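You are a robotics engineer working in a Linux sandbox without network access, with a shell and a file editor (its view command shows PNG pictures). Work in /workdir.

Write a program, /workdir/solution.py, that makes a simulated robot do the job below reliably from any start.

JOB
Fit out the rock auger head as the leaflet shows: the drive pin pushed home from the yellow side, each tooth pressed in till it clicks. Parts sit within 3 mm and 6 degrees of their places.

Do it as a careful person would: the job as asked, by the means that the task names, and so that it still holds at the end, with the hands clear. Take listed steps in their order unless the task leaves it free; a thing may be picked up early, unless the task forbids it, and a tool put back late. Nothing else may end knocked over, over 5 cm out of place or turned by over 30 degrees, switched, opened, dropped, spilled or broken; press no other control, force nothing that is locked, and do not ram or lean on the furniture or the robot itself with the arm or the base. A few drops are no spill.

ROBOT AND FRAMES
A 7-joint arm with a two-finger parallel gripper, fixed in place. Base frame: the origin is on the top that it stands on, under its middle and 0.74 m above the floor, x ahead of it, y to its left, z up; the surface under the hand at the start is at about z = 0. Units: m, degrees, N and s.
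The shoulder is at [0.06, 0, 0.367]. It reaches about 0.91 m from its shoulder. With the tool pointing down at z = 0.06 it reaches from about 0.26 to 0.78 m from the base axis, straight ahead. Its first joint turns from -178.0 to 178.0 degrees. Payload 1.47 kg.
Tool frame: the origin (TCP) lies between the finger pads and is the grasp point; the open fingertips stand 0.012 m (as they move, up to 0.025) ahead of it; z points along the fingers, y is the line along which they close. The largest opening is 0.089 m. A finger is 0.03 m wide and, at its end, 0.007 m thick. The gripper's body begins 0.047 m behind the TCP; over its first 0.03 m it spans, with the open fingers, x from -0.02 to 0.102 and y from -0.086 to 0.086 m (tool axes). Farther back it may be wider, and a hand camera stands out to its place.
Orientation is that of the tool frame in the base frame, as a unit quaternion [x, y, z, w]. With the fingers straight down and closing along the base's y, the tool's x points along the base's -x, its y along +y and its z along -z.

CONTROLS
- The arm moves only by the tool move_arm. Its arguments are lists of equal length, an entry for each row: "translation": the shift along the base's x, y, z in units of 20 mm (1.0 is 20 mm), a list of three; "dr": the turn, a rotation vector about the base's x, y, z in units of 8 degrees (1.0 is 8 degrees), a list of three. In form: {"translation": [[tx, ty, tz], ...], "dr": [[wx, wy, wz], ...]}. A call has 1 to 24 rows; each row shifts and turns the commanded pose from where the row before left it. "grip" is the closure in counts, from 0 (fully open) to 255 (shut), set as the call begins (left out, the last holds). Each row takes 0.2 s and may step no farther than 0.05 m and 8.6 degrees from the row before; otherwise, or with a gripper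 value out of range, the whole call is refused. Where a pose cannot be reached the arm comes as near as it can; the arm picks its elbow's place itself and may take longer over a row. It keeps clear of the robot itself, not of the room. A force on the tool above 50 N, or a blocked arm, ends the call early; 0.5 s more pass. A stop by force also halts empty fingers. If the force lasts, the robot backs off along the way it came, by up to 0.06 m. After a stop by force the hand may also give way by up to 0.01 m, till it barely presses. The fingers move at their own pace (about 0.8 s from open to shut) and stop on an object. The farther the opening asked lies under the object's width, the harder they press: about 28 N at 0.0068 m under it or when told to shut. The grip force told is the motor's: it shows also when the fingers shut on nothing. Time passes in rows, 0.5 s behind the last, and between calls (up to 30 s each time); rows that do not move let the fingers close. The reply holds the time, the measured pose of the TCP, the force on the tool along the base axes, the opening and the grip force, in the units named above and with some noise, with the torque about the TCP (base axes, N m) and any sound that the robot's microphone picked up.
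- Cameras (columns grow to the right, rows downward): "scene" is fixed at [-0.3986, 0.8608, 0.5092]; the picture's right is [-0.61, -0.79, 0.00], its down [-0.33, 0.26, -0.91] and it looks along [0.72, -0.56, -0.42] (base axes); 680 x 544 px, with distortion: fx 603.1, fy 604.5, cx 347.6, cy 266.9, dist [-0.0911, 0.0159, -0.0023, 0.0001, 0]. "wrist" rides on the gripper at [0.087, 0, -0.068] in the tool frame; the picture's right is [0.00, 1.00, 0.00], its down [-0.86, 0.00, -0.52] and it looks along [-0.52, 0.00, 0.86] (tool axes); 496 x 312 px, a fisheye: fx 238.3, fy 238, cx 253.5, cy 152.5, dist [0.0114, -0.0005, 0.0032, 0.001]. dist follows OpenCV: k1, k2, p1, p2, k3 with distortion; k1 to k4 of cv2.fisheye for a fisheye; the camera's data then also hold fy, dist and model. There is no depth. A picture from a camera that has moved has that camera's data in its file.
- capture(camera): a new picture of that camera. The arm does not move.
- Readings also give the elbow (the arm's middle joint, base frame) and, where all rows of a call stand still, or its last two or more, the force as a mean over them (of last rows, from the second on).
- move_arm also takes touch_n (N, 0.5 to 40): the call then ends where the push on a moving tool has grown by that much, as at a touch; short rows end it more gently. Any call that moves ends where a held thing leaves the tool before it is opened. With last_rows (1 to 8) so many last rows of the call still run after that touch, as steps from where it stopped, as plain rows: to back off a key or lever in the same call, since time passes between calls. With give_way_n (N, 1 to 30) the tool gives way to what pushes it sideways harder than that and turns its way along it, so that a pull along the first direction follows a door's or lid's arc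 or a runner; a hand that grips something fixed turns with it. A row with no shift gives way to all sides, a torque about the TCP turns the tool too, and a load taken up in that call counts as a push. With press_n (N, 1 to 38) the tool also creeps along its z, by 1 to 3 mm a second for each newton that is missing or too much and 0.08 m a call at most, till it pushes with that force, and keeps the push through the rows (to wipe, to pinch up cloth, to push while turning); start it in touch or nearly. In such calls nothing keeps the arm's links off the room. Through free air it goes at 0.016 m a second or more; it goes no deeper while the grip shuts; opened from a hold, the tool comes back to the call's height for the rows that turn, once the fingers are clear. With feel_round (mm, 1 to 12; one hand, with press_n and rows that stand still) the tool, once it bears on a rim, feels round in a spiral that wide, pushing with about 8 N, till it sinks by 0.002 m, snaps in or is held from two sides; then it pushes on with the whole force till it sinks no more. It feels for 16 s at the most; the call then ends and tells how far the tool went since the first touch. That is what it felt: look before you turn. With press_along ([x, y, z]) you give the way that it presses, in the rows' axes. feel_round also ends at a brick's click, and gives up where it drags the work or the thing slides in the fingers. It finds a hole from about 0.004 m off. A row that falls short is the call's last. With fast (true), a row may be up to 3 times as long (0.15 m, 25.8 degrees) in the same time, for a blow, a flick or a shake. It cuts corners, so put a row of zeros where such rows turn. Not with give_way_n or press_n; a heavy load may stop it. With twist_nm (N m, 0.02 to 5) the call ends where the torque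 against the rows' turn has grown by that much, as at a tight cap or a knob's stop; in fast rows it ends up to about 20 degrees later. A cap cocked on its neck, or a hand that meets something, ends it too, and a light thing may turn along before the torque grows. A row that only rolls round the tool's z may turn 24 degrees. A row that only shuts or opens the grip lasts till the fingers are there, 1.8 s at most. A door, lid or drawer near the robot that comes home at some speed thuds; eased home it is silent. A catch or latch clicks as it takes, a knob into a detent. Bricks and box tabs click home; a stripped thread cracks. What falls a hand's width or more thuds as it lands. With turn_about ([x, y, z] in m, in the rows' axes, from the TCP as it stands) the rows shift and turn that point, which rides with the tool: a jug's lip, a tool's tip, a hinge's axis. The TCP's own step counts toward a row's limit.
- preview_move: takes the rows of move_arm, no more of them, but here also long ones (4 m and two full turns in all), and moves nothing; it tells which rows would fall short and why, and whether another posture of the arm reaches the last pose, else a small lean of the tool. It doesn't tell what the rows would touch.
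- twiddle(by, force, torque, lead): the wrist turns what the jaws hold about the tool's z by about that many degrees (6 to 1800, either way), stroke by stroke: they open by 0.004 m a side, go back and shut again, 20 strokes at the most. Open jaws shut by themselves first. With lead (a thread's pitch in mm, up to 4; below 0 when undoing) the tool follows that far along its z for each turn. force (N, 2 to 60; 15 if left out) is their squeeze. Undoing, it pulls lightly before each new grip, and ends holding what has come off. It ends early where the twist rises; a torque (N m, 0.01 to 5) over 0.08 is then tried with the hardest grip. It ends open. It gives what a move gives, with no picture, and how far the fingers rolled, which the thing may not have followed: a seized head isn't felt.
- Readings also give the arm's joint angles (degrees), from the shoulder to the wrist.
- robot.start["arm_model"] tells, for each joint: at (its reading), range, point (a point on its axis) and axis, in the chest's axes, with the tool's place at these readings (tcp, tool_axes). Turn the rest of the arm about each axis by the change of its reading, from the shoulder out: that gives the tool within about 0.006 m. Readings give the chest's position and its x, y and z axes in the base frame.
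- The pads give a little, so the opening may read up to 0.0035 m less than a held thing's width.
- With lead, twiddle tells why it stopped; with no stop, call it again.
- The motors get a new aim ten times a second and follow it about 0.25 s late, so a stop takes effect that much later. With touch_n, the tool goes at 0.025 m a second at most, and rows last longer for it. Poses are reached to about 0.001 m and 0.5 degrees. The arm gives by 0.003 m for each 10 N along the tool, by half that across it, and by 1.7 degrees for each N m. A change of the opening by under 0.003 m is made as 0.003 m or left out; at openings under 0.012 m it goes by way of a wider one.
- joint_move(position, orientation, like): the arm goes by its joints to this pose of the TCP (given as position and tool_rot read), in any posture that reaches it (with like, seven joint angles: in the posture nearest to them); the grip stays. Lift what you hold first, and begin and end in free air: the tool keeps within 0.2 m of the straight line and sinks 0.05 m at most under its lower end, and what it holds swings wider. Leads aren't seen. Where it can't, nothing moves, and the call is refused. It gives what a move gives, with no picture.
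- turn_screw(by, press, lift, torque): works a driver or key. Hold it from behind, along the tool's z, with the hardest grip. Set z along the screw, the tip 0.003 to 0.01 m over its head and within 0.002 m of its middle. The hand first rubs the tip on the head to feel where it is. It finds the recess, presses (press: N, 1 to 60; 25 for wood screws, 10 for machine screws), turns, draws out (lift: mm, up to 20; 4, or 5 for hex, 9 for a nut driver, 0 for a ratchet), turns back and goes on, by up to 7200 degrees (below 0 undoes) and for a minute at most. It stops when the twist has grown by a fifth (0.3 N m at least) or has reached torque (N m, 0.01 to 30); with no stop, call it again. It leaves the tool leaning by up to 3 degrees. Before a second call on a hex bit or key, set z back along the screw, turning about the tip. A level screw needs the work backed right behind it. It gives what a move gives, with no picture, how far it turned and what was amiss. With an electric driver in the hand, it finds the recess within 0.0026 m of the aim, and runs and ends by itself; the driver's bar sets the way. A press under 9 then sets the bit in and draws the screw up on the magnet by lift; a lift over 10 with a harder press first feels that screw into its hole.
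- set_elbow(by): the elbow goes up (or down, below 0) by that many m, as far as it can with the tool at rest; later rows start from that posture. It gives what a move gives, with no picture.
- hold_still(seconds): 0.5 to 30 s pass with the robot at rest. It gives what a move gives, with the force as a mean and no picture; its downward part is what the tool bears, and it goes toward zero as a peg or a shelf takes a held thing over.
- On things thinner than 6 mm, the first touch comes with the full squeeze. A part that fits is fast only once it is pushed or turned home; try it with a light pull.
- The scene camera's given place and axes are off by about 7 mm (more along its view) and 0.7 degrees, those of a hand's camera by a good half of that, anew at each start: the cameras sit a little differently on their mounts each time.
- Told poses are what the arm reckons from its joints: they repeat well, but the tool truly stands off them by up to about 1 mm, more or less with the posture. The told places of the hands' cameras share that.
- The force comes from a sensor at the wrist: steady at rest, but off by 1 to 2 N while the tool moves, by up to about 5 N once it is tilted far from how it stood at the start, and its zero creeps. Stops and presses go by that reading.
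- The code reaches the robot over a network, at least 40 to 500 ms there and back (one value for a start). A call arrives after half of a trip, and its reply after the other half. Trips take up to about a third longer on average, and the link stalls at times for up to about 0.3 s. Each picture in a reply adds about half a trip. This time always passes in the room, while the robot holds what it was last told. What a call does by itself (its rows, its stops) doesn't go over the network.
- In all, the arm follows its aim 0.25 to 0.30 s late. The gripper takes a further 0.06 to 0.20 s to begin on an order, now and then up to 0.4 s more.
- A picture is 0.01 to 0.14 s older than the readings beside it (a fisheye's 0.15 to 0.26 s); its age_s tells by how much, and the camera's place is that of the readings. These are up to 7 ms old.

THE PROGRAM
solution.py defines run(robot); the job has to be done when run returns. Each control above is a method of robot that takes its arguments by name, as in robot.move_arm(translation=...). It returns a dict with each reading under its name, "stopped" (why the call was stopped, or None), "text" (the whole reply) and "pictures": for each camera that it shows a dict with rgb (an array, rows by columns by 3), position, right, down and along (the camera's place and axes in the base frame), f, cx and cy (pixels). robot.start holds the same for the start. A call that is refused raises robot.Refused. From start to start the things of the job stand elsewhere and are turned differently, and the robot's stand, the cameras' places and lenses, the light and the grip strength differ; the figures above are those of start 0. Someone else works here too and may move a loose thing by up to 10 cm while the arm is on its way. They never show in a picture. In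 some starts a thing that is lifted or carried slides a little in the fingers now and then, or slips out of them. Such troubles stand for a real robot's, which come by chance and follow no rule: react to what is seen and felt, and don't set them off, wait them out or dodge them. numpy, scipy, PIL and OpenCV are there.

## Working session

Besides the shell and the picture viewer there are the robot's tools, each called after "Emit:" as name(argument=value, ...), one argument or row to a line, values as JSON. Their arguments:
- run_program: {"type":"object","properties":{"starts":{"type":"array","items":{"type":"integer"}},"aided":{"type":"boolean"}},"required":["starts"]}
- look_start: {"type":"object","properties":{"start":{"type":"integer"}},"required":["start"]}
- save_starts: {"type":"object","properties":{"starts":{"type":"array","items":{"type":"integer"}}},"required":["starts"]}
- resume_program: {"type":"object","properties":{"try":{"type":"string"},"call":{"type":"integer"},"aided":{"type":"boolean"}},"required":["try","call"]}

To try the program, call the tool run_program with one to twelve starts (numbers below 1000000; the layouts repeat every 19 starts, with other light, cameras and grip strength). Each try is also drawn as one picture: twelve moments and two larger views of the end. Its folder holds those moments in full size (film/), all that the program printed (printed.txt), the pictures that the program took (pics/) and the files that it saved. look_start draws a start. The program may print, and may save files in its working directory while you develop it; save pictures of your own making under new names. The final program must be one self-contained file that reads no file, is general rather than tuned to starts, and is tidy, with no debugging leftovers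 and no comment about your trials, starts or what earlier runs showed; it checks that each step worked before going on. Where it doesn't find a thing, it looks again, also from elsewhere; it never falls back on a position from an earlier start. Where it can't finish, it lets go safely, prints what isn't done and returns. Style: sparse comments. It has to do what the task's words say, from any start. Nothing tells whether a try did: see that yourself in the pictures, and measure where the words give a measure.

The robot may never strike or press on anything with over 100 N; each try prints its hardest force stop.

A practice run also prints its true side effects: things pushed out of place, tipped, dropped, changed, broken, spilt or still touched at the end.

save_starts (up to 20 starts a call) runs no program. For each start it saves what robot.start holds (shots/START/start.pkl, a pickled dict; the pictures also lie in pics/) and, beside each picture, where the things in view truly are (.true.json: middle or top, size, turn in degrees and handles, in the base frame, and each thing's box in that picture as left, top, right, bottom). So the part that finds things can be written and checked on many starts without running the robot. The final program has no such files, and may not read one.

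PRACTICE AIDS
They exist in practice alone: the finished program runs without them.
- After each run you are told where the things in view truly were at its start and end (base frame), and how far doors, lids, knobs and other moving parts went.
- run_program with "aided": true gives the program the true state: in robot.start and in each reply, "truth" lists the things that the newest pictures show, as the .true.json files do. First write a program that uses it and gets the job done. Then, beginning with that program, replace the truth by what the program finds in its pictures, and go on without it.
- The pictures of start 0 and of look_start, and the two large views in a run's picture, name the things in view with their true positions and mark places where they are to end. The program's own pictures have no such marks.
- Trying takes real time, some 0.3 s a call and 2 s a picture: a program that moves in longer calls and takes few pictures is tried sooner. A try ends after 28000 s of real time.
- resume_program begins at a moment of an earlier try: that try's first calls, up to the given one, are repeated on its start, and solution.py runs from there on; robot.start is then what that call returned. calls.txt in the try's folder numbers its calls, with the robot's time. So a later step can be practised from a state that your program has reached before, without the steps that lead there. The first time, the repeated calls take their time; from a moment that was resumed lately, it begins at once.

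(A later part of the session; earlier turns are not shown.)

```bash
cd /workdir; cat > tmp/lay.py <<'E'
import json,pickle,numpy as np,cv2
ims=[]
for s in range(19):
    T={}
    for c in('scene','wrist'):
        for t in json.load(open(f'shots/{s}/pics/000_{c}.true.json'))['things']:
            T[(t['name'],tuple(t['centre']))]=t
    names=[k[0] for k in T]
    print(s,{n:names.count(n) for n in set(names)})
    for k,t in T.items():
        if s<3 or t['name'] in('leaflet',) or t['name'] not in ('wear sleeve','wear collar','pilot point','drive pin','bullet tooth'): print('   ',{a:b for a,b in t.items() if a!='box'})
    r=[np.hypot(*t['centre'][:2]) for t in T.values() if t['name']!='leaflet']
    print('   r',round(min(r),3),round(max(r),3))
E
python3 tmp/lay.py; python3 -c "import matplotlib; print(matplotlib.__version__)"; pip list 2>/dev/null
```

```text
0 {'pilot point': 1, 'leaflet': 1, 'wear collar': 1, 'drive pin': 1, 'bullet tooth': 4, 'wear sleeve': 4}
    {'name': 'wear sleeve', 'centre': [0.159, 0.555, 0.019], 'size': [0.034, 0.034, 0.037], 'yaw': 27.0, 'tilt': 0, 'foot_top_z': [0.0, 0.037]}
    {'name': 'wear sleeve', 'centre': [0.233, 0.683, 0.019], 'size': [0.034, 0.034, 0.037], 'yaw': 161.0, 'tilt': 0, 'foot_top_z': [0.0, 0.037]}
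    {'name': 'wear sleeve', 'centre': [0.427, 0.619, 0.019], 'size': [0.034, 0.034, 0.037], 'yaw': -117.0, 'tilt': 0, 'foot_top_z': [0.0, 0.037]}
    {'name': 'wear sleeve', 'centre': [0.345, 0.678, 0.019], 'size': [0.034, 0.034, 0.037], 'yaw': -144.0, 'tilt': 0, 'foot_top_z': [0.0, 0.037]}
    {'name': 'wear collar', 'centre': [0.156, 0.406, 0.005], 'size': [0.056, 0.056, 0.01], 'yaw': -79.0, 'tilt': 0, 'foot_top_z': [0.0, 0.01]}
    {'name': 'pilot point', 'centre': [0.239, 0.458, 0.043], 'size': [0.038, 0.038, 0.086], 'yaw': -66.0, 'tilt': 0, 'foot_top_z': [0.0, 0.086]}
    {'name': 'drive pin', 'centre': [0.182, 0.285, 0.007], 'size': [0.016, 0.016, 0.062], 'yaw': -84.0, 'tilt': 86, 'foot_top_z': [-0.003, 0.018]}
    {'name': 'bullet tooth', 'centre': [0.341, 0.073, 0.013], 'size': [0.028, 0.028, 0.074], 'yaw': 46.0, 'tilt': 93, 'foot_top_z': [-0.008, 0.034]}
    {'name': 'bullet tooth', 'centre': [0.449, 0.267, 0.014], 'size': [0.028, 0.028, 0.074], 'yaw': -167.0, 'tilt': 93, 'foot_top_z': [-0.007, 0.035]}
    {'name': 'bullet tooth', 'centre': [0.381, 0.243, 0.013], 'size': [0.028, 0.028, 0.074], 'yaw': 63.0, 'tilt': 93, 'foot_top_z': [-0.008, 0.034]}
    {'name': 'bullet tooth', 'centre': [0.202, 0.193, 0.014], 'size': [0.028, 0.028, 0.074], 'yaw': -67.0, 'tilt': 93, 'foot_top_z': [-0.003, 0.03]}
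    {'name': 'leaflet', 'centre': [0.63, 0.363, 0.133], 'size': [0.42, 0.193, 0.265], 'yaw': -83.0, 'tilt': 0, 'foot_top_z': [0.0, 0.265]}
   r 0.279 0.761
1 {'pilot point': 1, 'leaflet': 1, 'wear collar': 1, 'drive pin': 1, 'bullet tooth': 4, 'wear sleeve': 4}
    {'name': 'wear sleeve', 'centre': [0.446, -0.239, 0.019], 'size': [0.034, 0.034, 0.037], 'yaw': -95.0, 'tilt': 0, 'foot_top_z': [0.0, 0.037]}
    {'name': 'wear sleeve', 'centre': [0.31, -0.135, 0.019], 'size': [0.034, 0.034, 0.037], 'yaw': -126.0, 'tilt': 0, 'foot_top_z': [0.0, 0.037]}
    {'name': 'wear sleeve', 'centre': [0.76, -0.302, 0.019], 'size': [0.034, 0.034, 0.037], 'yaw': -31.0, 'tilt': 0, 'foot_top_z': [0.0, 0.037]}
    {'name': 'wear sleeve', 'centre': [0.6, -0.37, 0.019], 'size': [0.034, 0.034, 0.037], 'yaw': 175.0, 'tilt': 0, 'foot_top_z': [0.0, 0.037]}
    {'name': 'wear collar', 'centre': [0.635, -0.275, 0.005], 'size': [0.056, 0.056, 0.01], 'yaw': 104.0, 'tilt': 0, 'foot_top_z': [0.0, 0.01]}
    {'name': 'pilot point', 'centre': [0.459, -0.171, 0.043], 'size': [0.038, 0.038, 0.086], 'yaw': 123.0, 'tilt': 0, 'foot_top_z': [0.0, 0.086]}
    {'name': 'drive pin', 'centre': [0.228, -0.243, 0.007], 'size': [0.016, 0.016, 0.062], 'yaw': 142.0, 'tilt': 86, 'foot_top_z': [-0.003, 0.018]}
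    {'name': 'bullet tooth', 'centre': [0.085, -0.19, 0.014], 'size': [0.028, 0.028, 0.074], 'yaw': -4.0, 'tilt': 93, 'foot_top_z': [-0.005, 0.033]}
    {'name': 'bullet tooth', 'centre': [0.205, -0.125, 0.014], 'size': [0.028, 0.028, 0.074], 'yaw': -121.0, 'tilt': 93, 'foot_top_z': [-0.008, 0.035]}
    {'name': 'bullet tooth', 'centre': [0.546, -0.366, 0.014], 'size': [0.028, 0.028, 0.074], 'yaw': -12.0, 'tilt': 93, 'foot_top_z': [-0.008, 0.035]}
    {'name': 'bullet tooth', 'centre': [0.349, -0.22, 0.014], 'size': [0.028, 0.028, 0.074], 'yaw': 93.0, 'tilt': 93, 'foot_top_z': [-0.004, 0.031]}
    {'name': 'leaflet', 'centre': [0.353, -0.649, 0.133], 'size': [0.42, 0.193, 0.265], 'yaw': 176.0, 'tilt': 0, 'foot_top_z': [0.0, 0.265]}
   r 0.208 0.818
2 {'pilot point': 1, 'leaflet': 1, 'wear collar': 1, 'drive pin': 1, 'bullet tooth': 4, 'wear sleeve': 4}
    {'name': 'wear sleeve', 'centre': [0.274, 0.344, 0.019], 'size': [0.034, 0.034, 0.037], 'yaw': 158.0, 'tilt': 0, 'foot_top_z': [0.0, 0.037]}
    {'name': 'wear sleeve', 'centre': [0.298, 0.189, 0.019], 'size': [0.034, 0.034, 0.037], 'yaw': -157.0, 'tilt': 0, 'foot_top_z': [0.0, 0.037]}
    {'name': 'wear sleeve', 'centre': [0.235, 0.154, 0.019], 'size': [0.034, 0.034, 0.037], 'yaw': -108.0, 'tilt': 0, 'foot_top_z': [0.0, 0.037]}
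    {'name': 'wear sleeve', 'centre': [0.167, 0.445, 0.019], 'size': [0.034, 0.034, 0.037], 'yaw': 39.0, 'tilt': 0, 'foot_top_z': [0.0, 0.037]}
    {'name': 'wear collar', 'centre': [0.434, 0.184, 0.005], 'size': [0.056, 0.056, 0.01], 'yaw': 76.0, 'tilt': 0, 'foot_top_z': [0.0, 0.01]}
    {'name': 'pilot point', 'centre': [0.504, 0.459, 0.043], 'size': [0.038, 0.038, 0.086], 'yaw': 154.0, 'tilt': 0, 'foot_top_z': [0.0, 0.086]}
    {'name': 'drive pin', 'centre': [0.544, 0.286, 0.007], 'size': [0.016, 0.016, 0.062], 'yaw': -38.0, 'tilt': 86, 'foot_top_z': [-0.003, 0.018]}
    {'name': 'bullet tooth', 'centre': [0.621, 0.197, 0.014], 'size': [0.028, 0.028, 0.074], 'yaw': -49.0, 'tilt': 93, 'foot_top_z': [-0.008, 0.035]}
    {'name': 'bullet tooth', 'centre': [0.58, 0.468, 0.014], 'size': [0.028, 0.028, 0.074], 'yaw': 12.0, 'tilt': 93, 'foot_top_z': [-0.008, 0.035]}
    {'name': 'bullet tooth', 'centre': [0.636, 0.419, 0.014], 'size': [0.028, 0.028, 0.074], 'yaw': -132.0, 'tilt': 93, 'foot_top_z': [-0.007, 0.034]}
    {'name': 'bullet tooth', 'centre': [0.803, 0.219, 0.014], 'size': [0.028, 0.028, 0.074], 'yaw': -60.0, 'tilt': 93, 'foot_top_z': [-0.007, 0.034]}
    {'name': 'leaflet', 'centre': [0.412, 0.644, 0.133], 'size': [0.42, 0.193, 0.265], 'yaw': 4.0, 'tilt': 0, 'foot_top_z': [0.0, 0.265]}
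   r 0.281 0.832
3 {'pilot point': 1, 'wear collar': 1, 'drive pin': 1, 'bullet tooth': 4, 'wear sleeve': 4}
   r 0.275 0.857
4 {'pilot point': 1, 'wear collar': 1, 'drive pin': 1, 'bullet tooth': 4, 'wear sleeve': 4}
   r 0.248 0.806
5 {'pilot point': 1, 'wear collar': 1, 'drive pin': 1, 'bullet tooth': 4, 'wear sleeve': 4}
   r 0.317 0.802
6 {'pilot point': 1, 'wear collar': 1, 'drive pin': 1, 'bullet tooth': 4, 'wear sleeve': 4}
   r 0.251 0.78
7 {'pilot point': 1, 'wear collar': 1, 'drive pin': 1, 'bullet tooth': 4, 'wear sleeve': 4}
   r 0.228 0.696
8 {'pilot point': 1, 'wear collar': 1, 'drive pin': 1, 'bullet tooth': 4, 'wear sleeve': 4}
   r 0.304 0.798
9 {'pilot point': 1, 'wear collar': 1, 'drive pin': 1, 'bullet tooth': 3, 'wear sleeve': 4}
   r 0.219 0.718
10 {'pilot point': 1, 'wear collar': 1, 'drive pin': 1, 'bullet tooth': 4, 'wear sleeve': 4}
   r 0.198 0.831
11 {'pilot point': 1, 'leaflet': 1, 'wear collar': 1, 'drive pin': 1, 'bullet tooth': 4, 'wear sleeve': 4}
    {'name': 'leaflet', 'centre': [0.491, 0.153, 0.133], 'size': [0.42, 0.193, 0.265], 'yaw': 1.0, 'tilt': 0, 'foot_top_z': [0.0, 0.265]}
   r 0.358 0.854
12 {'pilot point': 1, 'wear collar': 1, 'drive pin': 1, 'bullet tooth': 4, 'wear sleeve': 4}
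   r 0.321 0.778
13 {'pilot point': 1, 'wear collar': 1, 'drive pin': 1, 'bullet tooth': 4, 'wear sleeve': 4}
   r 0.33 0.82
14 {'pilot point': 1, 'leaflet': 1, 'wear collar': 1, 'drive pin': 1, 'bullet tooth': 4, 'wear sleeve': 4}
    {'name': 'leaflet', 'centre': [0.604, 0.407, 0.133], 'size': [0.42, 0.193, 0.265], 'yaw': -90.0, 'tilt': 0, 'foot_top_z': [0.0, 0.265]}
   r 0.348 0.788
15 {'pilot point': 1, 'wear collar': 1, 'drive pin': 1, 'bullet tooth': 4, 'wear sleeve': 4}
   r 0.304 0.75
16 {'pilot point': 1, 'leaflet': 1, 'wear collar': 1, 'drive pin': 1, 'bullet tooth': 4, 'wear sleeve': 4}
    {'name': 'leaflet', 'centre': [0.436, -0.077, 0.133], 'size': [0.42, 0.193, 0.265], 'yaw': 169.0, 'tilt': 0, 'foot_top_z': [0.0, 0.265]}
   r 0.311 0.799
17 {'pilot point': 1, 'wear collar': 1, 'drive pin': 1, 'bullet tooth': 4, 'wear sleeve': 4}
   r 0.216 0.863
18 {'pilot point': 1, 'leaflet': 1, 'wear collar': 1, 'drive pin': 1, 'bullet tooth': 4, 'wear sleeve': 4}
    {'name': 'leaflet', 'centre': [0.6, 0.561, 0.133], 'size': [0.42, 0.193, 0.265], 'yaw': -88.0, 'tilt': 0, 'foot_top_z': [0.0, 0.265]}
   r 0.343 0.817Traceback (most recent call last):
  File "<string>", line 1, in <module>
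    import matplotlib; print(matplotlib.__version__)
    ^^^^^^^^^^^^^^^^^
ModuleNotFoundError: No module named 'matplotlib'
```

View /workdir/tmp/c.png

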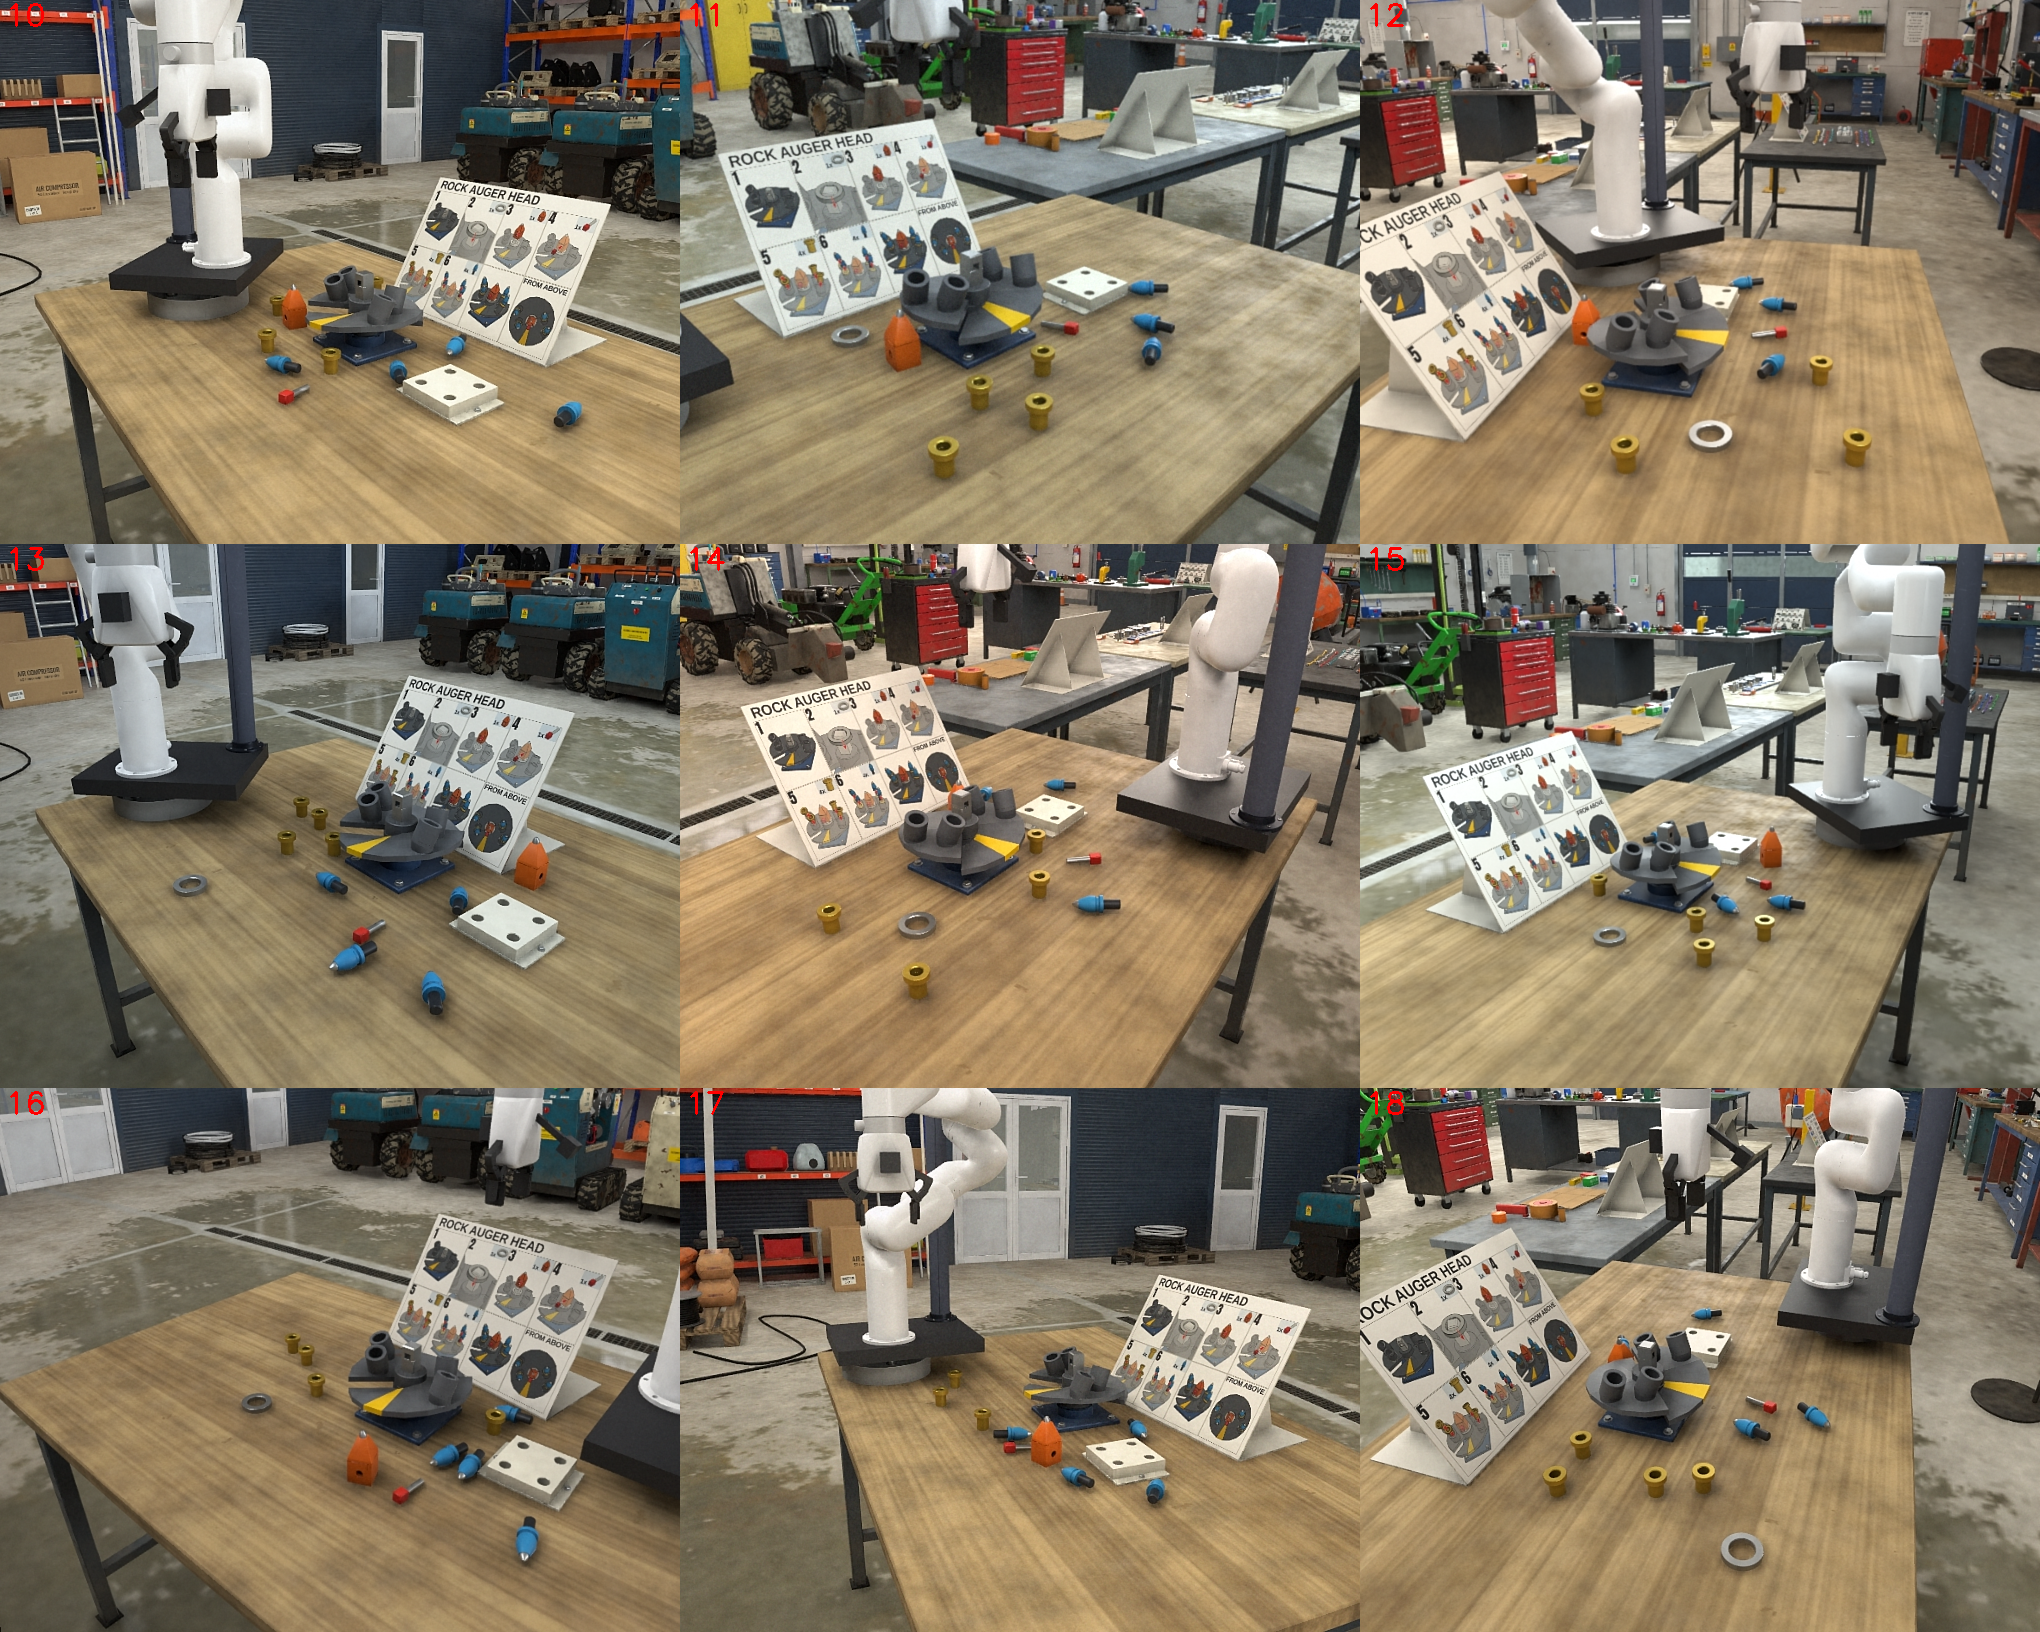

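```bash
mkdir -p /workdir/dev && cd /workdir/dev && cat > geo.py <<'E'
import numpy as np, cv2, json, pickle, glob, os
from scipy.spatial.transform import Rotation as Rot
def unit(v):
    v=np.asarray(v,float); return v/np.linalg.norm(v,axis=-1,keepdims=True)
class Cam:
    def __init__(s,p):
        s.pos=np.array(p['position'],float)
        R=np.array([p['right'],p['down'],p['along']],float).T
        u,_,vt=np.linalg.svd(R); s.R=u@vt
        s.f=np.array([p['f'],p.get('fy',p['f'])]); s.c=np.array([p['cx'],p['cy']])
        s.k=np.array(p.get('dist',[0]*5),float); s.fish=p.get('model')=='fisheye'
        s.rgb=p.get('rgb')
    def proj(s,P):
        Q=(np.asarray(P,float)-s.pos)@s.R
        k=s.k
        if s.fish:
            r=np.hypot(Q[...,0],Q[...,1])+1e-12; t=np.arctan2(r,Q[...,2]); t2=t*t
            d=t*(1+t2*(k[0]+t2*(k[1]+t2*(k[2]+t2*k[3]))))
            return Q[...,:2]*(d/r)[...,None]*s.f+s.c
        x=Q[...,0]/Q[...,2];y=Q[...,1]/Q[...,2];r2=x*x+y*y
        g=1+r2*(k[0]+r2*(k[1]+r2*k[4]))
        return np.stack([x*g+2*k[2]*x*y+k[3]*(r2+2*x*x),y*g+k[2]*(r2+2*y*y)+2*k[3]*x*y],-1)*s.f+s.c
    def ray(s,uv):
        m=(np.asarray(uv,float)-s.c)/s.f;k=s.k
        if s.fish:
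            d=np.hypot(m[...,0],m[...,1])+1e-12;t=d.copy()
            for _ in range(6):
                t2=t*t;t=d/(1+t2*(k[0]+t2*(k[1]+t2*(k[2]+t2*k[3]))))
            Q=np.concatenate([m*(np.sin(t)/d)[...,None],np.cos(t)[...,None]],-1)
        else:
            x,y=m[...,0].copy(),m[...,1].copy()
            for _ in range(8):
                r2=x*x+y*y;g=1+r2*(k[0]+r2*(k[1]+r2*k[4]))
                x,y=(m[...,0]-2*k[2]*x*y-k[3]*(r2+2*x*x))/g,(m[...,1]-k[2]*(r2+2*y*y)-2*k[3]*x*y)/g
            Q=unit(np.stack([x,y,np.ones_like(x)],-1))
        return Q@s.R.T
    def at(s,uv,z):
        d=s.ray(uv);return s.pos+d*((z-s.pos[2])/d[...,2])[...,None]
def tri(cams,uvs):
    A=np.zeros((3,3));b=np.zeros(3)
    for c,uv in zip(cams,uvs):
        d=c.ray(uv);M=np.eye(3)-np.outer(d,d);A+=M;b+=M@c.pos
    return np.linalg.solve(A,b)
def start(s): return pickle.load(open(f'/workdir/shots/{s}/start.pkl','rb'))
def truth(s):
    T={}
    for c in('scene','wrist'):
        for t in json.load(open(f'/workdir/shots/{s}/pics/000_{c}.true.json'))['things']:
            T[(t['name'],tuple(t['centre']))]=t
    return list(T.values())
E
python3 -c "
from geo import *
d=start(0);w=Cam(d['pictures']['wrist']);s=Cam(d['pictures']['scene'])
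f=lambda x,y:(85+(x+.5)/3.5-.5,100+(y+.5)/3.5-.5)
g=lambda x,y:((x+.5)/3-.5,(y+.5)/3-.5)
print('post top',tri([w,s],[g(692,487),f(697,508)]))
print('p1',tri([w,s],[g(804,408),f(628,602)]))
print('p2',tri([w,s],[g(864,497),f(505,580)]))
print('yel',tri([w,s],[g(657,226),f(872,723)]),tri([w,s],[g(735,224),f(803,760)]))
print('hole',tri([w,s],[g(374,320),f(1113,645)]),tri([w,s],[g(299,326),f(1200,612)]),tri([w,s],[g(322,408),f(1122,574)]),tri([w,s],[g(395,406),f(1035,604)]))
print('tip',tri([w,s],[g(814,205),f(740,758)]))
"
```

```text
post top [0.35733581 0.40179462 0.14290474]
p1 [0.32934329 0.4542313  0.12121249]
p2 [0.37929521 0.48638109 0.12216633]
yel [0.2536527  0.38228993 0.07036603] [0.25408849 0.41963139 0.06499859]
hole [0.31066353 0.1871262  0.02501278] [0.31050718 0.12493917 0.02487042] [0.37124514 0.12596046 0.02573917] [0.37087702 0.18883631 0.02673318]
tip [0.24134785 0.45777455 0.08482001]
```

```bash
cd /workdir && cat > dev/base0.py <<'E'
import numpy as np, cv2, pickle, time
from scipy.spatial.transform import Rotation as Rot
def unit(v):
    v=np.asarray(v,float); return v/np.linalg.norm(v,axis=-1,keepdims=True)
def Rz(a): return Rot.from_euler('z',a,degrees=True).as_matrix()
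def rv(axis,a): return Rot.from_rotvec(unit(axis)*np.radians(a)).as_matrix()
DOWN=np.diag([-1.,1,-1])
class A:
    def __init__(s,robot):
        s.r=robot; s.last=robot.start; s.log=[]
        s.p=np.array(s.last['position']); s.R=Rot.from_quat(s.last['tool_rot']).as_matrix()
    def meas(s): return np.array(s.last['position']),Rot.from_quat(s.last['tool_rot']).as_matrix()
    def go(s,p,R=None,step=0.04,rs=8,**kw):
        R=s.R if R is None else R
        d=np.asarray(p)-s.p; w=Rot.from_matrix(R@s.R.T).as_rotvec(degrees=True)
        n=int(max(1,np.ceil(np.linalg.norm(d)/step),np.ceil(np.linalg.norm(w)/rs)))
        k=0
        while k<n:
            m=min(24,n-k)
            s.last=s.r.move_arm(translation=[list(d/n/0.02)]*m,dr=[list(w/n/8)]*m,**kw);k+=m
            if s.last['stopped']: print('STOP',s.last['text']); s.p,s.R=s.meas(); return s.last
        s.p=np.asarray(p,float);s.R=R
        return s.last
    def shot(s,tag,cam='wrist'):
        c=s.r.capture(camera=cam); p=dict(c['pictures'][cam]); p['tag']=tag
        p['reading']={k:v for k,v in c.items() if k not in('pictures','text')}
        s.log.append(p); return p
    def save(s,n='log.pkl'): pickle.dump(s.log,open(n,'wb'))
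E
cat dev/base0.py > solution.py; cat >> solution.py <<'E'
def run(robot):
    a=A(robot); H=np.array([0.357,0.402,0.11])
    t=time.time()
    def rep():
        p,R=a.meas(); print(np.round((p-a.p)*1000,2),np.round(Rot.from_matrix(R@a.R.T).as_rotvec(degrees=True),2),a.last['joint angles'],a.last['time_s'],round(time.time()-t,1),list(a.last['pictures']))
    for i,yaw in enumerate(range(30,-280,-30)):
        R=Rz(yaw)@DOWN
        p=H+np.array([0,0,0.105])+R[:,0]*0.0
        a.go(p,R); rep()
        if i==0: print(a.last['text'], a.last.keys())
        robot.hold_still(seconds=0.5)
        a.shot(f'ring{yaw}')
    c=robot.capture(camera='wrist'); print(c['text'],c.keys())
    for yaw in (-270,-180,-90,0):
        R=Rz(yaw)@DOWN
        a.go(H+np.array([0,0,0.2])+R[:,0]*0.03,R); rep(); robot.hold_still(seconds=0.5);a.shot(f'high{yaw}')
    # low views from the front
    for yaw,tilt in ((0,35),(-45,35),(-90,30),(45,35)):
        R=Rz(yaw)@DOWN
        a.go(H+np.array([0,0,0.2]),R)
        R=rv(R[:,1],-tilt)@R
        look=R@np.array([-0.52,0,0.856])
        cam=H-look*0.2
        p=cam-R@np.array([0.087,0,-0.068])
        print(p,look)
        a.go(p+[0,0,0.1],R);a.go(p,R);rep();robot.hold_still(seconds=0.5);a.shot(f'low{yaw}');a.shot('s','scene')
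        a.go(p+[0,0,0.1],R)
    R=DOWN; a.go(H+[0,0,0.2],R)
    R=rv(R[:,1],-25)@R
    for y in (0.46,0.36,0.26):
        a.go([0.50,y,0.25],R);rep();robot.hold_still(seconds=0.5);a.shot(f'leaf{y}')
    a.go([0.36,0.26,0.3],DOWN)
    for g in (0,60,120,180,255):
        a.go(a.p,grip=g); robot.hold_still(seconds=1.0); p=a.shot(f'grip{g}'); print(g,p['reading']['grip_width'])
    a.save()
E
```

```text
(no output)
```

Emit:
run_program(
  starts=[0],
)

```text
start 0: the program crashed; ended at 94 s after 88 calls; force stops 0; side effects: none; picture: runs/003_start0/film.png
truly, at the start (base frame, m): wear sleeve middle [0.159, 0.555, 0.019], turned 27.0 degrees; wear sleeve middle [0.233, 0.683, 0.019], turned 161.0 degrees; wear sleeve middle [0.427, 0.619, 0.019], turned -117.0 degrees; wear sleeve middle [0.345, 0.678, 0.019], turned -144.0 degrees; wear collar middle [0.156, 0.406, 0.005], turned -79.0 degrees; pilot point middle [0.239, 0.458, 0.043], turned -66.0 degrees; drive pin middle [0.182, 0.285, 0.007], turned -84.0 degrees; bullet tooth middle [0.341, 0.073, 0.013], turned 46.0 degrees; bullet tooth middle [0.449, 0.267, 0.014], turned -167.0 degrees; bullet tooth middle [0.381, 0.243, 0.013], turned 63.0 degrees; bullet tooth middle [0.202, 0.193, 0.014], turned -67.0 degrees; leaflet middle [0.63, 0.363, 0.133], turned -83.0 degrees
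truly, at the end (base frame, m): wear sleeve middle [0.159, 0.555, 0.019], turned 27.0 degrees; wear sleeve middle [0.233, 0.683, 0.019], turned 161.0 degrees; wear sleeve middle [0.427, 0.619, 0.019], turned -117.0 degrees; wear sleeve middle [0.345, 0.678, 0.019], turned -144.0 degrees; wear collar middle [0.156, 0.406, 0.005], turned -79.0 degrees; pilot point middle [0.239, 0.458, 0.043], turned -66.0 degrees; drive pin middle [0.182, 0.285, 0.007], turned -84.0 degrees; bullet tooth middle [0.341, 0.073, 0.013], turned 46.0 degrees; bullet tooth middle [0.449, 0.267, 0.014], turned -167.0 degrees; bullet tooth middle [0.381, 0.243, 0.013], turned 63.0 degrees; bullet tooth middle [0.202, 0.193, 0.014], turned -67.0 degrees; leaflet middle [0.63, 0.363, 0.133], turned -83.0 degrees
 0.  -0.2  0.1] [ 0.1   0.06 -0.1 ] [64.9, 14.0, -11.9, 119.4, 4.0, 46.9, -9.3] 15.1 10.1 []
[ 0.  -0.1  0.2] [0.22 0.06 0.02] [67.4, 14.1, -14.5, 119.5, 4.9, 46.8, 20.0] 17.8 12.1 []
[ 0.7 -0.3  0.3] [ 0.23 -0.11 -0.11] [73.2, 14.5, -20.6, 119.4, 7.0, 46.9, 48.5] 20.4 13.7 []
[0.3 0.1 0.6] [ 0.3  -0.2  -0.16] [76.0, 14.8, -23.4, 119.4, 8.0, 47.0, 78.0] 23.1 15.7 []
[-0.1  0.4  0.9] [-0.1   0.06 -0.16] [78.8, 15.3, -26.5, 119.0, 9.2, 47.7, 107.2] 25.8 17.4 []
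[ 0.6 -0.3  0.2] [-0.    0.16 -0.16] [84.2, 16.2, -32.2, 119.0, 11.7, 47.8, 135.1] 28.5 19.4 []
taken dict_keys(['stopped', 'text', 'taken', 'pictures'])
[-0.1 -1.3  0.1] [0.08 0.08 0.16] [84.8, 2.3, -34.0, 117.6, 1.7, 60.4, 139.9] 31.1 21.5 []
[ 0.5 -0.9  0.3] [-0.    0.11  0.11] [78.8, 11.4, -30.2, 107.4, 6.5, 62.9, 46.0] 35.4 23.8 []
[ 0.  -0.   0.3] [ 0.   -0.16 -0.  ] [71.3, 11.6, -17.0, 106.1, 3.5, 62.8, -37.0] 39.7 26.3 []
[ 0.3 -0.4  0.5] [-0.34 -0.11  0.23] [64.6, 3.5, -8.3, 115.7, 0.3, 61.0, -124.0] 44.0 28.9 []
[0.28388133 0.402      0.18478569] [ 0.91694049  0.         -0.4029344 ]
[ 0.12 -0.8   0.61] [ 0.03 -0.06 -0.11] [69.5, 9.0, 1.8, 136.5, -60.4, 39.1, -58.7] 49.0 32.0 []
[0.30529729 0.45370271 0.18478569] [ 0.64837484 -0.64837484 -0.4029344 ]
[ 0.8  -0.3   1.91] [-0.1  -0.26 -0.02] [76.8, 31.4, -3.4, 100.5, -30.7, 69.6, -44.9] 57.0 37.0 []
[0.357      0.46832243 0.19087382] [ 1.95029151e-16 -8.78333210e-01 -4.81317746e-01]
[ 0.4  -0.32  2.33] [ 0.   -0.04 -0.16] [68.0, 48.2, -7.6, 68.4, -8.1, 90.3, -26.4] 64.5 41.5 []
[0.30529729 0.35029729 0.18478569] [ 0.64837484  0.64837484 -0.4029344 ]
[ 0.5  -0.7   2.41] [ 0.07 -0.11 -0.11] [-40.8, -14.2, 94.5, 162.4, -19.5, -19.4, -146.1] 74.4 47.4 []
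[ 1.1 -0.1  4. ] [0.09 0.18 0.14] [53.3, 26.3, -2.9, 99.9, -27.6, 41.0, -110.2] 81.8 52.1 []
[0.5 0.7 2.5] [0.   0.04 0.  ] [47.4, 13.8, -4.6, 119.0, -30.5, 32.2, -113.0] 85.1 54.1 []
[0.7 0.5 3. ] [0.2  0.04 0.16] [40.4, 3.0, -7.7, 133.8, -31.4, 25.0, -120.7] 87.6 55.6 []
Traceback (most recent call last):
  File "solution.py", line 62, in run
    a.go(a.p,grip=g); robot.hold_still(seconds=1.0); p=a.shot(f'grip{g}'); print(g,p['reading']['grip_width'])
                                                                                   ~~~~~~~~~~~~^^^^^^^^^^^^^^
KeyError: 'grip_width'
```

```bash
cd /workdir; ls runs/003_start0 runs/003_start0/pics | head -80 | tr '\n' ' '; head -c 1500 runs/003_start0/printed.txt; head -12 runs/003_start0/calls.txt | cut -c1-200; cat runs/003_start0/pics/003_wrist.json
cat >> dev/geo.py <<'E'
def load(run,cam='wrist'):
    out=[]
    for f in sorted(glob.glob(f'/workdir/runs/{run}*/pics/*_{cam}.json')):
        p=json.load(open(f));p['rgb']=cv2.imread(f[:-5]+'.png')[:,:,::-1].copy();p['name']=os.path.basename(f)[:-5];out.append(p)
    return out
def sheet(ims,cols,fn,scale=1,rgb=True):
    ims=[cv2.resize(np.ascontiguousarray(i),None,fx=scale,fy=scale,interpolation=cv2.INTER_CUBIC) for i in ims]
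    for k,i in enumerate(ims): cv2.putText(i,str(k),(3,16),0,0.55,(255,0,255),2)
    while len(ims)%cols: ims.append(ims[0]*0)
    S=np.vstack([np.hstack(ims[i:i+cols]) for i in range(0,len(ims),cols)])
    cv2.imwrite('/workdir/tmp/'+fn,S[:,:,::-1] if rgb else S)
E
cd dev; python3 -c "
from geo import *
P=load('003');print([p['name'] for p in P])
sheet([p['rgb'] for p in P[:24]],4,'a.png')"
```

```text
runs/003_start0: calls.txt film film.png pics printed.txt solution.py  runs/003_start0/pics: 000_scene.json 000_scene.png 000_wrist.json 000_wrist.png 003_wrist.json 003_wrist.png 007_wrist.json 007_wrist.png 010_wrist.json 010_wrist.png 014_wrist.json 014_wrist.png 017_wrist.json 017_wrist.png 021_wrist.json 021_wrist.png 024_wrist.json 024_wrist.png 028_wrist.json 028_wrist.png 031_wrist.json 031_wrist.png 035_wrist.json 035_wrist.png 038_wrist.json 038_wrist.png 039_wrist.json 039_wrist.png 043_wrist.json 043_wrist.png 046_wrist.json 046_wrist.png 050_wrist.json 050_wrist.png 054_wrist.json 054_wrist.png 060_wrist.json 060_wrist.png 061_scene.json 061_scene.png 068_wrist.json 068_wrist.png 069_scene.json 069_scene.png 076_wrist.json 076_wrist.png 077_scene.json 077_scene.png 084_wrist.json 084_wrist.png 085_scene.json 085_scene.png 091_wrist.json 091_wrist.png 094_wrist.json 094_wrist.png 098_wrist.json 098_wrist.png 103_wrist.json 103_wrist.png [-0.2 -0.2 -0.2] [0.11 0.03 0.13] [49.3, 13.8, 4.4, 119.4, -1.3, 46.9, -155.6] 1.6 0.7 []
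time_s: 1.6
position: [0.3568, 0.4018, 0.2148]
tool_rot: [-0.26, 0.966, 0.001, 0.0]
ft_force: [-0.3, 0.0, 0.1]
torque: [0.0, -0.05, 0.0]
grip_width: 0.0888
gripper_force: 0.1
joint angles: [49.3, 13.8, 4.4, 119.4, -1.3, 46.9, -155.6]
elbow: [0.1361, 0.0939, 0.639]
joints allow a turn about the tool's z of: [360.0, -20.0]
chest position: [-0.0001, 0.0001, 0.367]
chest axes: [[1.0, 0.0, 0.0], [0.0, 1.0, 0.0], [0.0, 0.0, 1.0]] dict_keys(['stopped', 'text', 'time_s', 'position', 'tool_rot', 'ft_force', 'torque', 'grip_width', 'gripper_force', 'joint angles', 'elbow', "joints allow a turn about the tool's z of", 'chest position', 'chest axes', 'pictures'])
[-0.4 -0.3  0. ] [ 0.11  0.   -0.23] [51.8, 13.7, 1.9, 119.5, -0.6, 46.8, -125.9] 4.3 2.6 []
[-0.7  0.  -0.2] [ 0.11 -0.03 -0.02] [54.2, 13.7, -0.6, 119.5, 0.2, 46.7, -96.5] 7.0 4.5 []
[-0.2 -0.4 -0.1] [ 0.06  0.1  -0.  ] [60.1, 13.8, -6.9, 119.4, 2.3, 46.9, -68.2] 9.8 6.4 []
[-0.2 -0.3  0. ] [ 0.16  0.   -0.16] [62.5, 13.9, -9.4, 119.4, 3.2, 46.9, -38.5] 12.4 8.4 []
[ 0.  -0.2  0.1] [ 0.1   0.06 -0.1 ] [64.9, 14.0, -11.9, 119.4, 4.0, 46.9, -9.3] 15.1 10.1 []
[ 0.  -0.1  0.2] [0.22 0.06 0.02] [67.4, 14.1, -14.5, 119.5, 4.9, 46.8, 20.0] 17.8 12.1 []
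[ 0.7 -0.3  0.3] [ 0.23 -0.11 -0.11] [73.2, 14.5, -20.6, 119.4, 7.0, 46.9, 48.5] 20.4 13.7 []
[0.3 0.1 0.6] [ 0.3  -0.2  -0.16] [76.0, 14.8, -23.4, 119.4, 8.0, 47.0, 78.0] 23.1 15.7 []
[-0.1  0.41 1.6 s move_arm
2 2.7 s hold_still
3 2.8 s capture
4 4.3 s move_arm
5 5.4 s hold_still
6 5.5 s capture
7 7.0 s move_arm
8 8.0 s hold_still
9 8.1 s capture
10 9.8 s move_arm
11 10.9 s hold_still
12 10.9 s capture
{"position": [0.2809, 0.3585, 0.2826], "right": [-0.4988, 0.8666, 0.0025], "down": [0.7418, 0.4254, 0.5185], "along": [0.4483, 0.2605, -0.8551], "f": 238.3, "cx": 253.5, "cy": 152.5, "fy": 238.0, "dist": [0.0114, -0.0005, 0.0032, 0.001], "model": "fisheye", "age_s": 0.172}['000_wrist', '003_wrist', '007_wrist', '010_wrist', '014_wrist', '017_wrist', '021_wrist', '024_wrist', '028_wrist', '031_wrist', '035_wrist', '038_wrist', '039_wrist', '043_wrist', '046_wrist', '050_wrist', '054_wrist', '060_wrist', '068_wrist', '076_wrist', '084_wrist', '091_wrist', '094_wrist', '098_wrist', '103_wrist']
```

View /workdir/tmp/a.png

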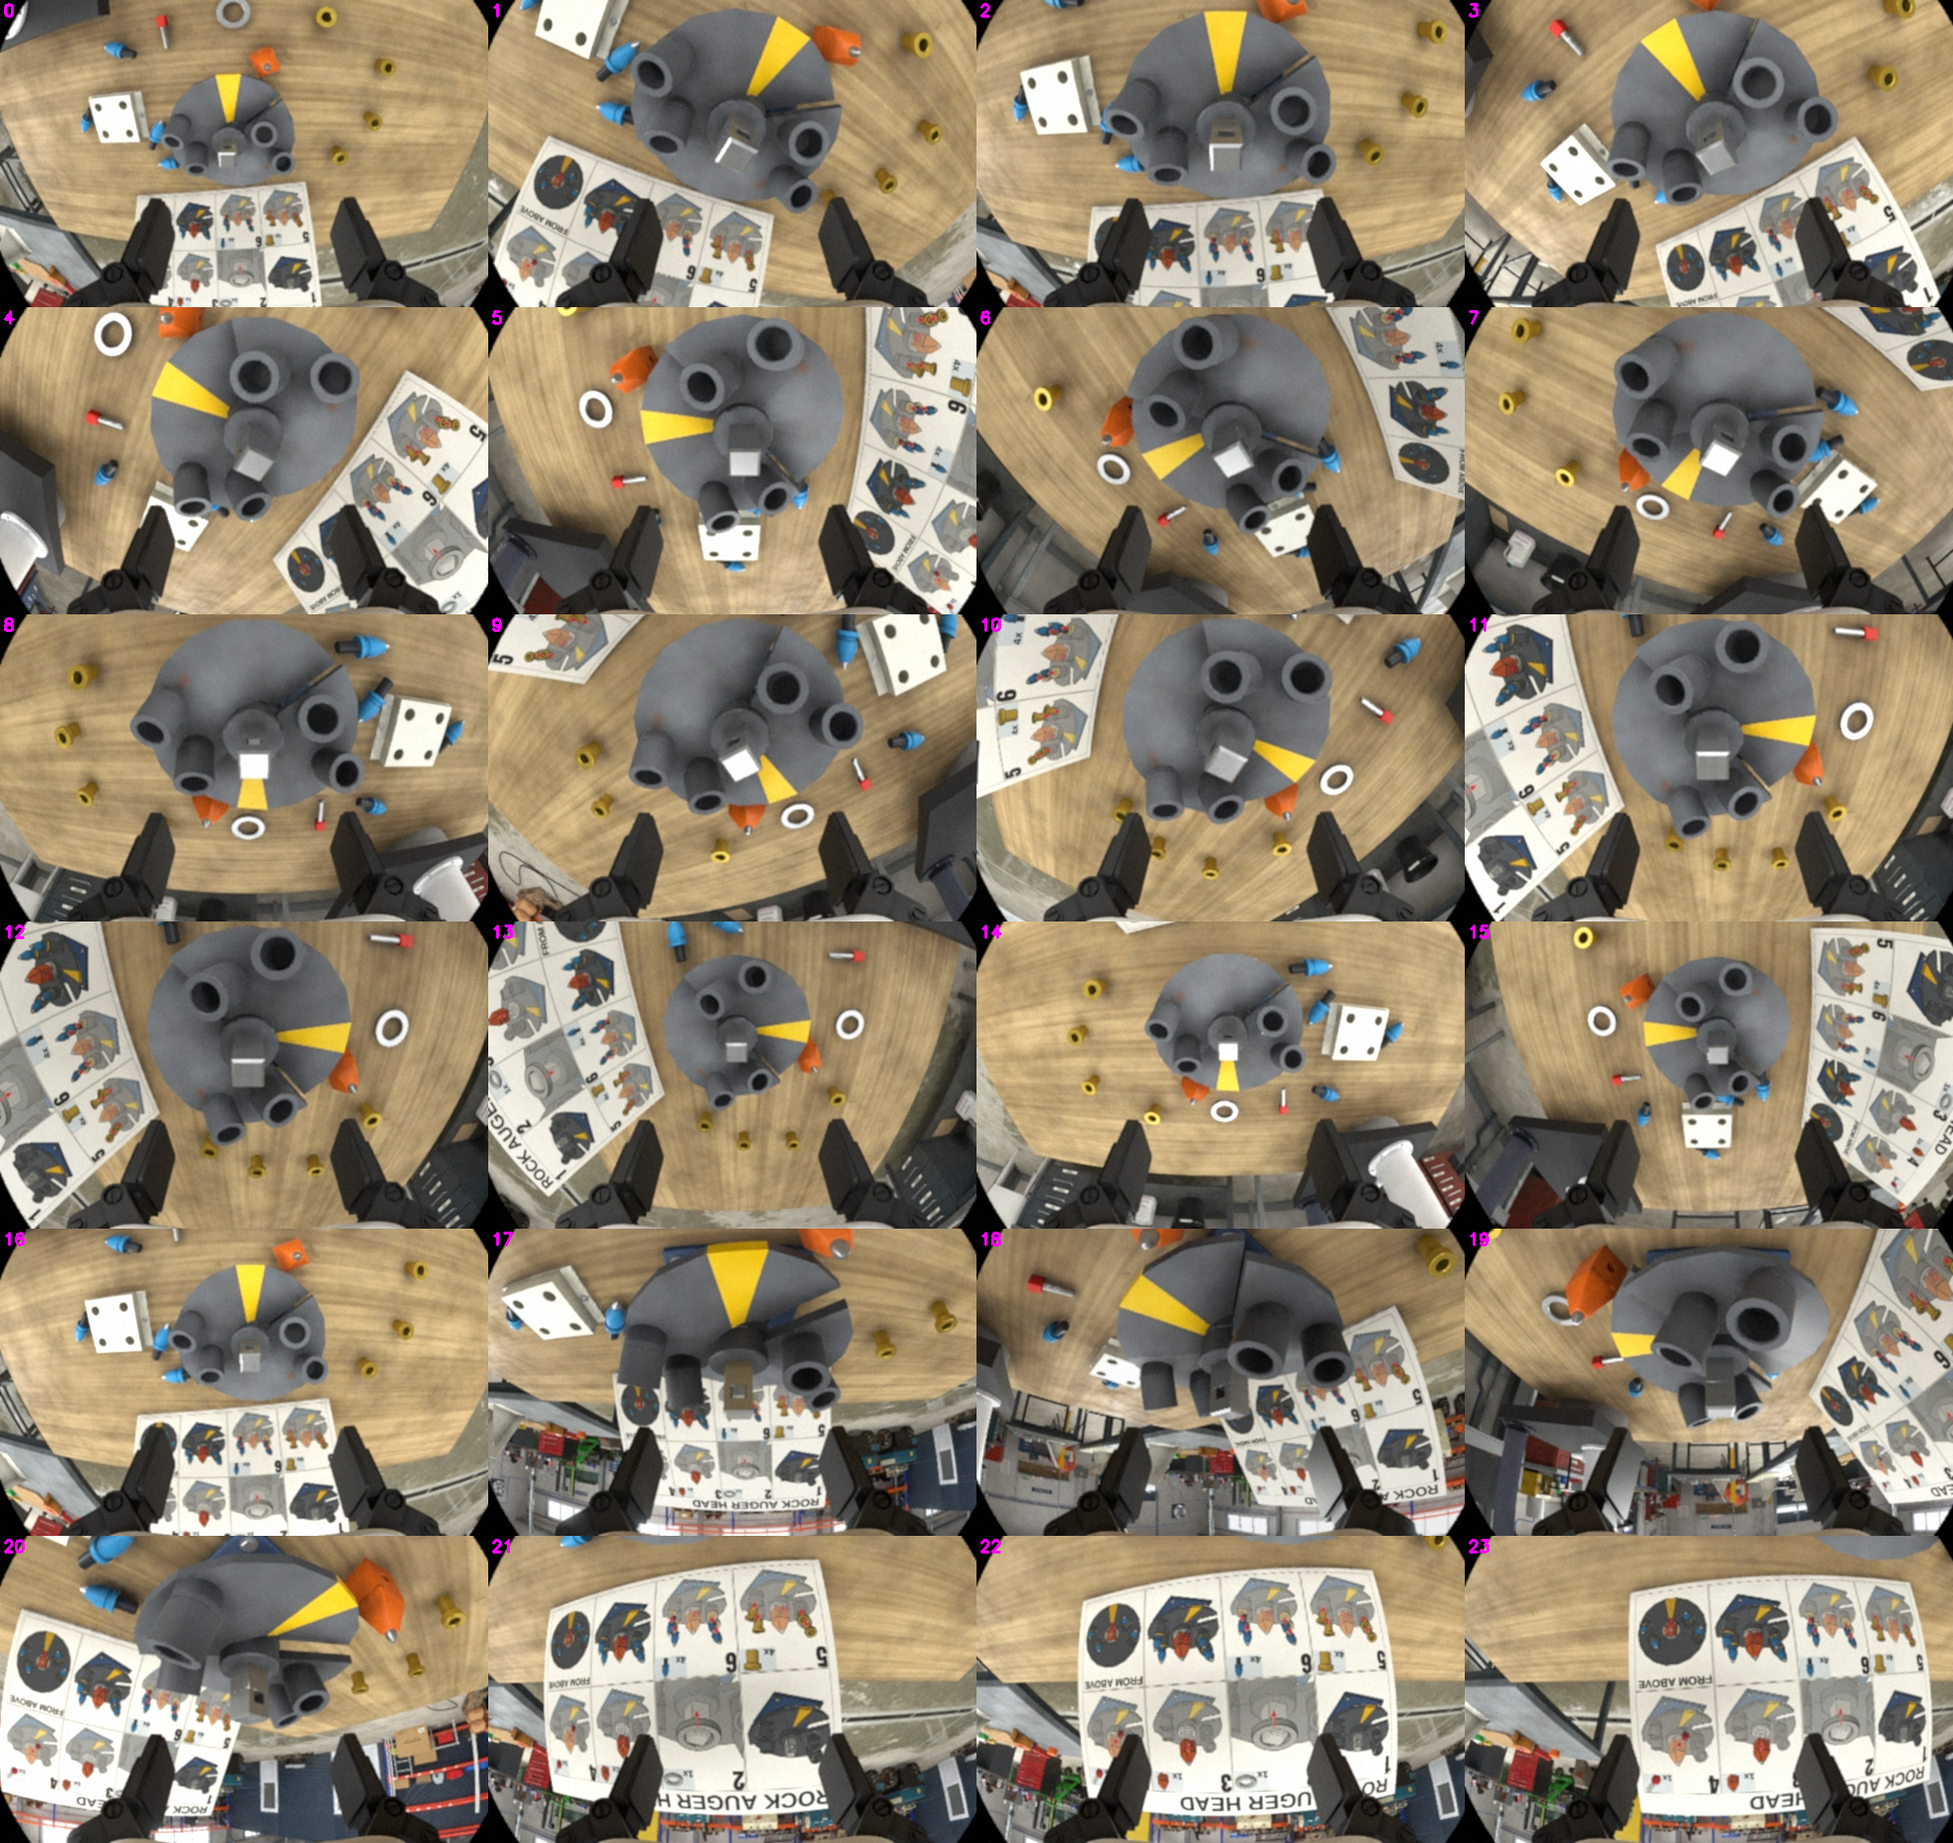

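```bash
cd /workdir/dev; python3 -c "
from geo import *
P=load('003')
a=cv2.resize(P[22]['rgb'][20:300,90:440][::-1,::-1],None,fx=3,fy=3,interpolation=cv2.INTER_CUBIC)
d=start(4)['pictures']['scene']['rgb'][150:360,35:297]
b=cv2.resize(d,(1050,840),interpolation=cv2.INTER_CUBIC)
cv2.imwrite('../tmp/a.png',np.hstack([a,b])[:,:,::-1])
g=lambda x:(255*(x/255.)**0.7).astype(np.uint8)
sheet([g(P[i]['rgb'][0:220,120:390]) for i in (2,8,5,17,18,20)],3,'b.png',2.4)
"
```

```text
(no output)
```

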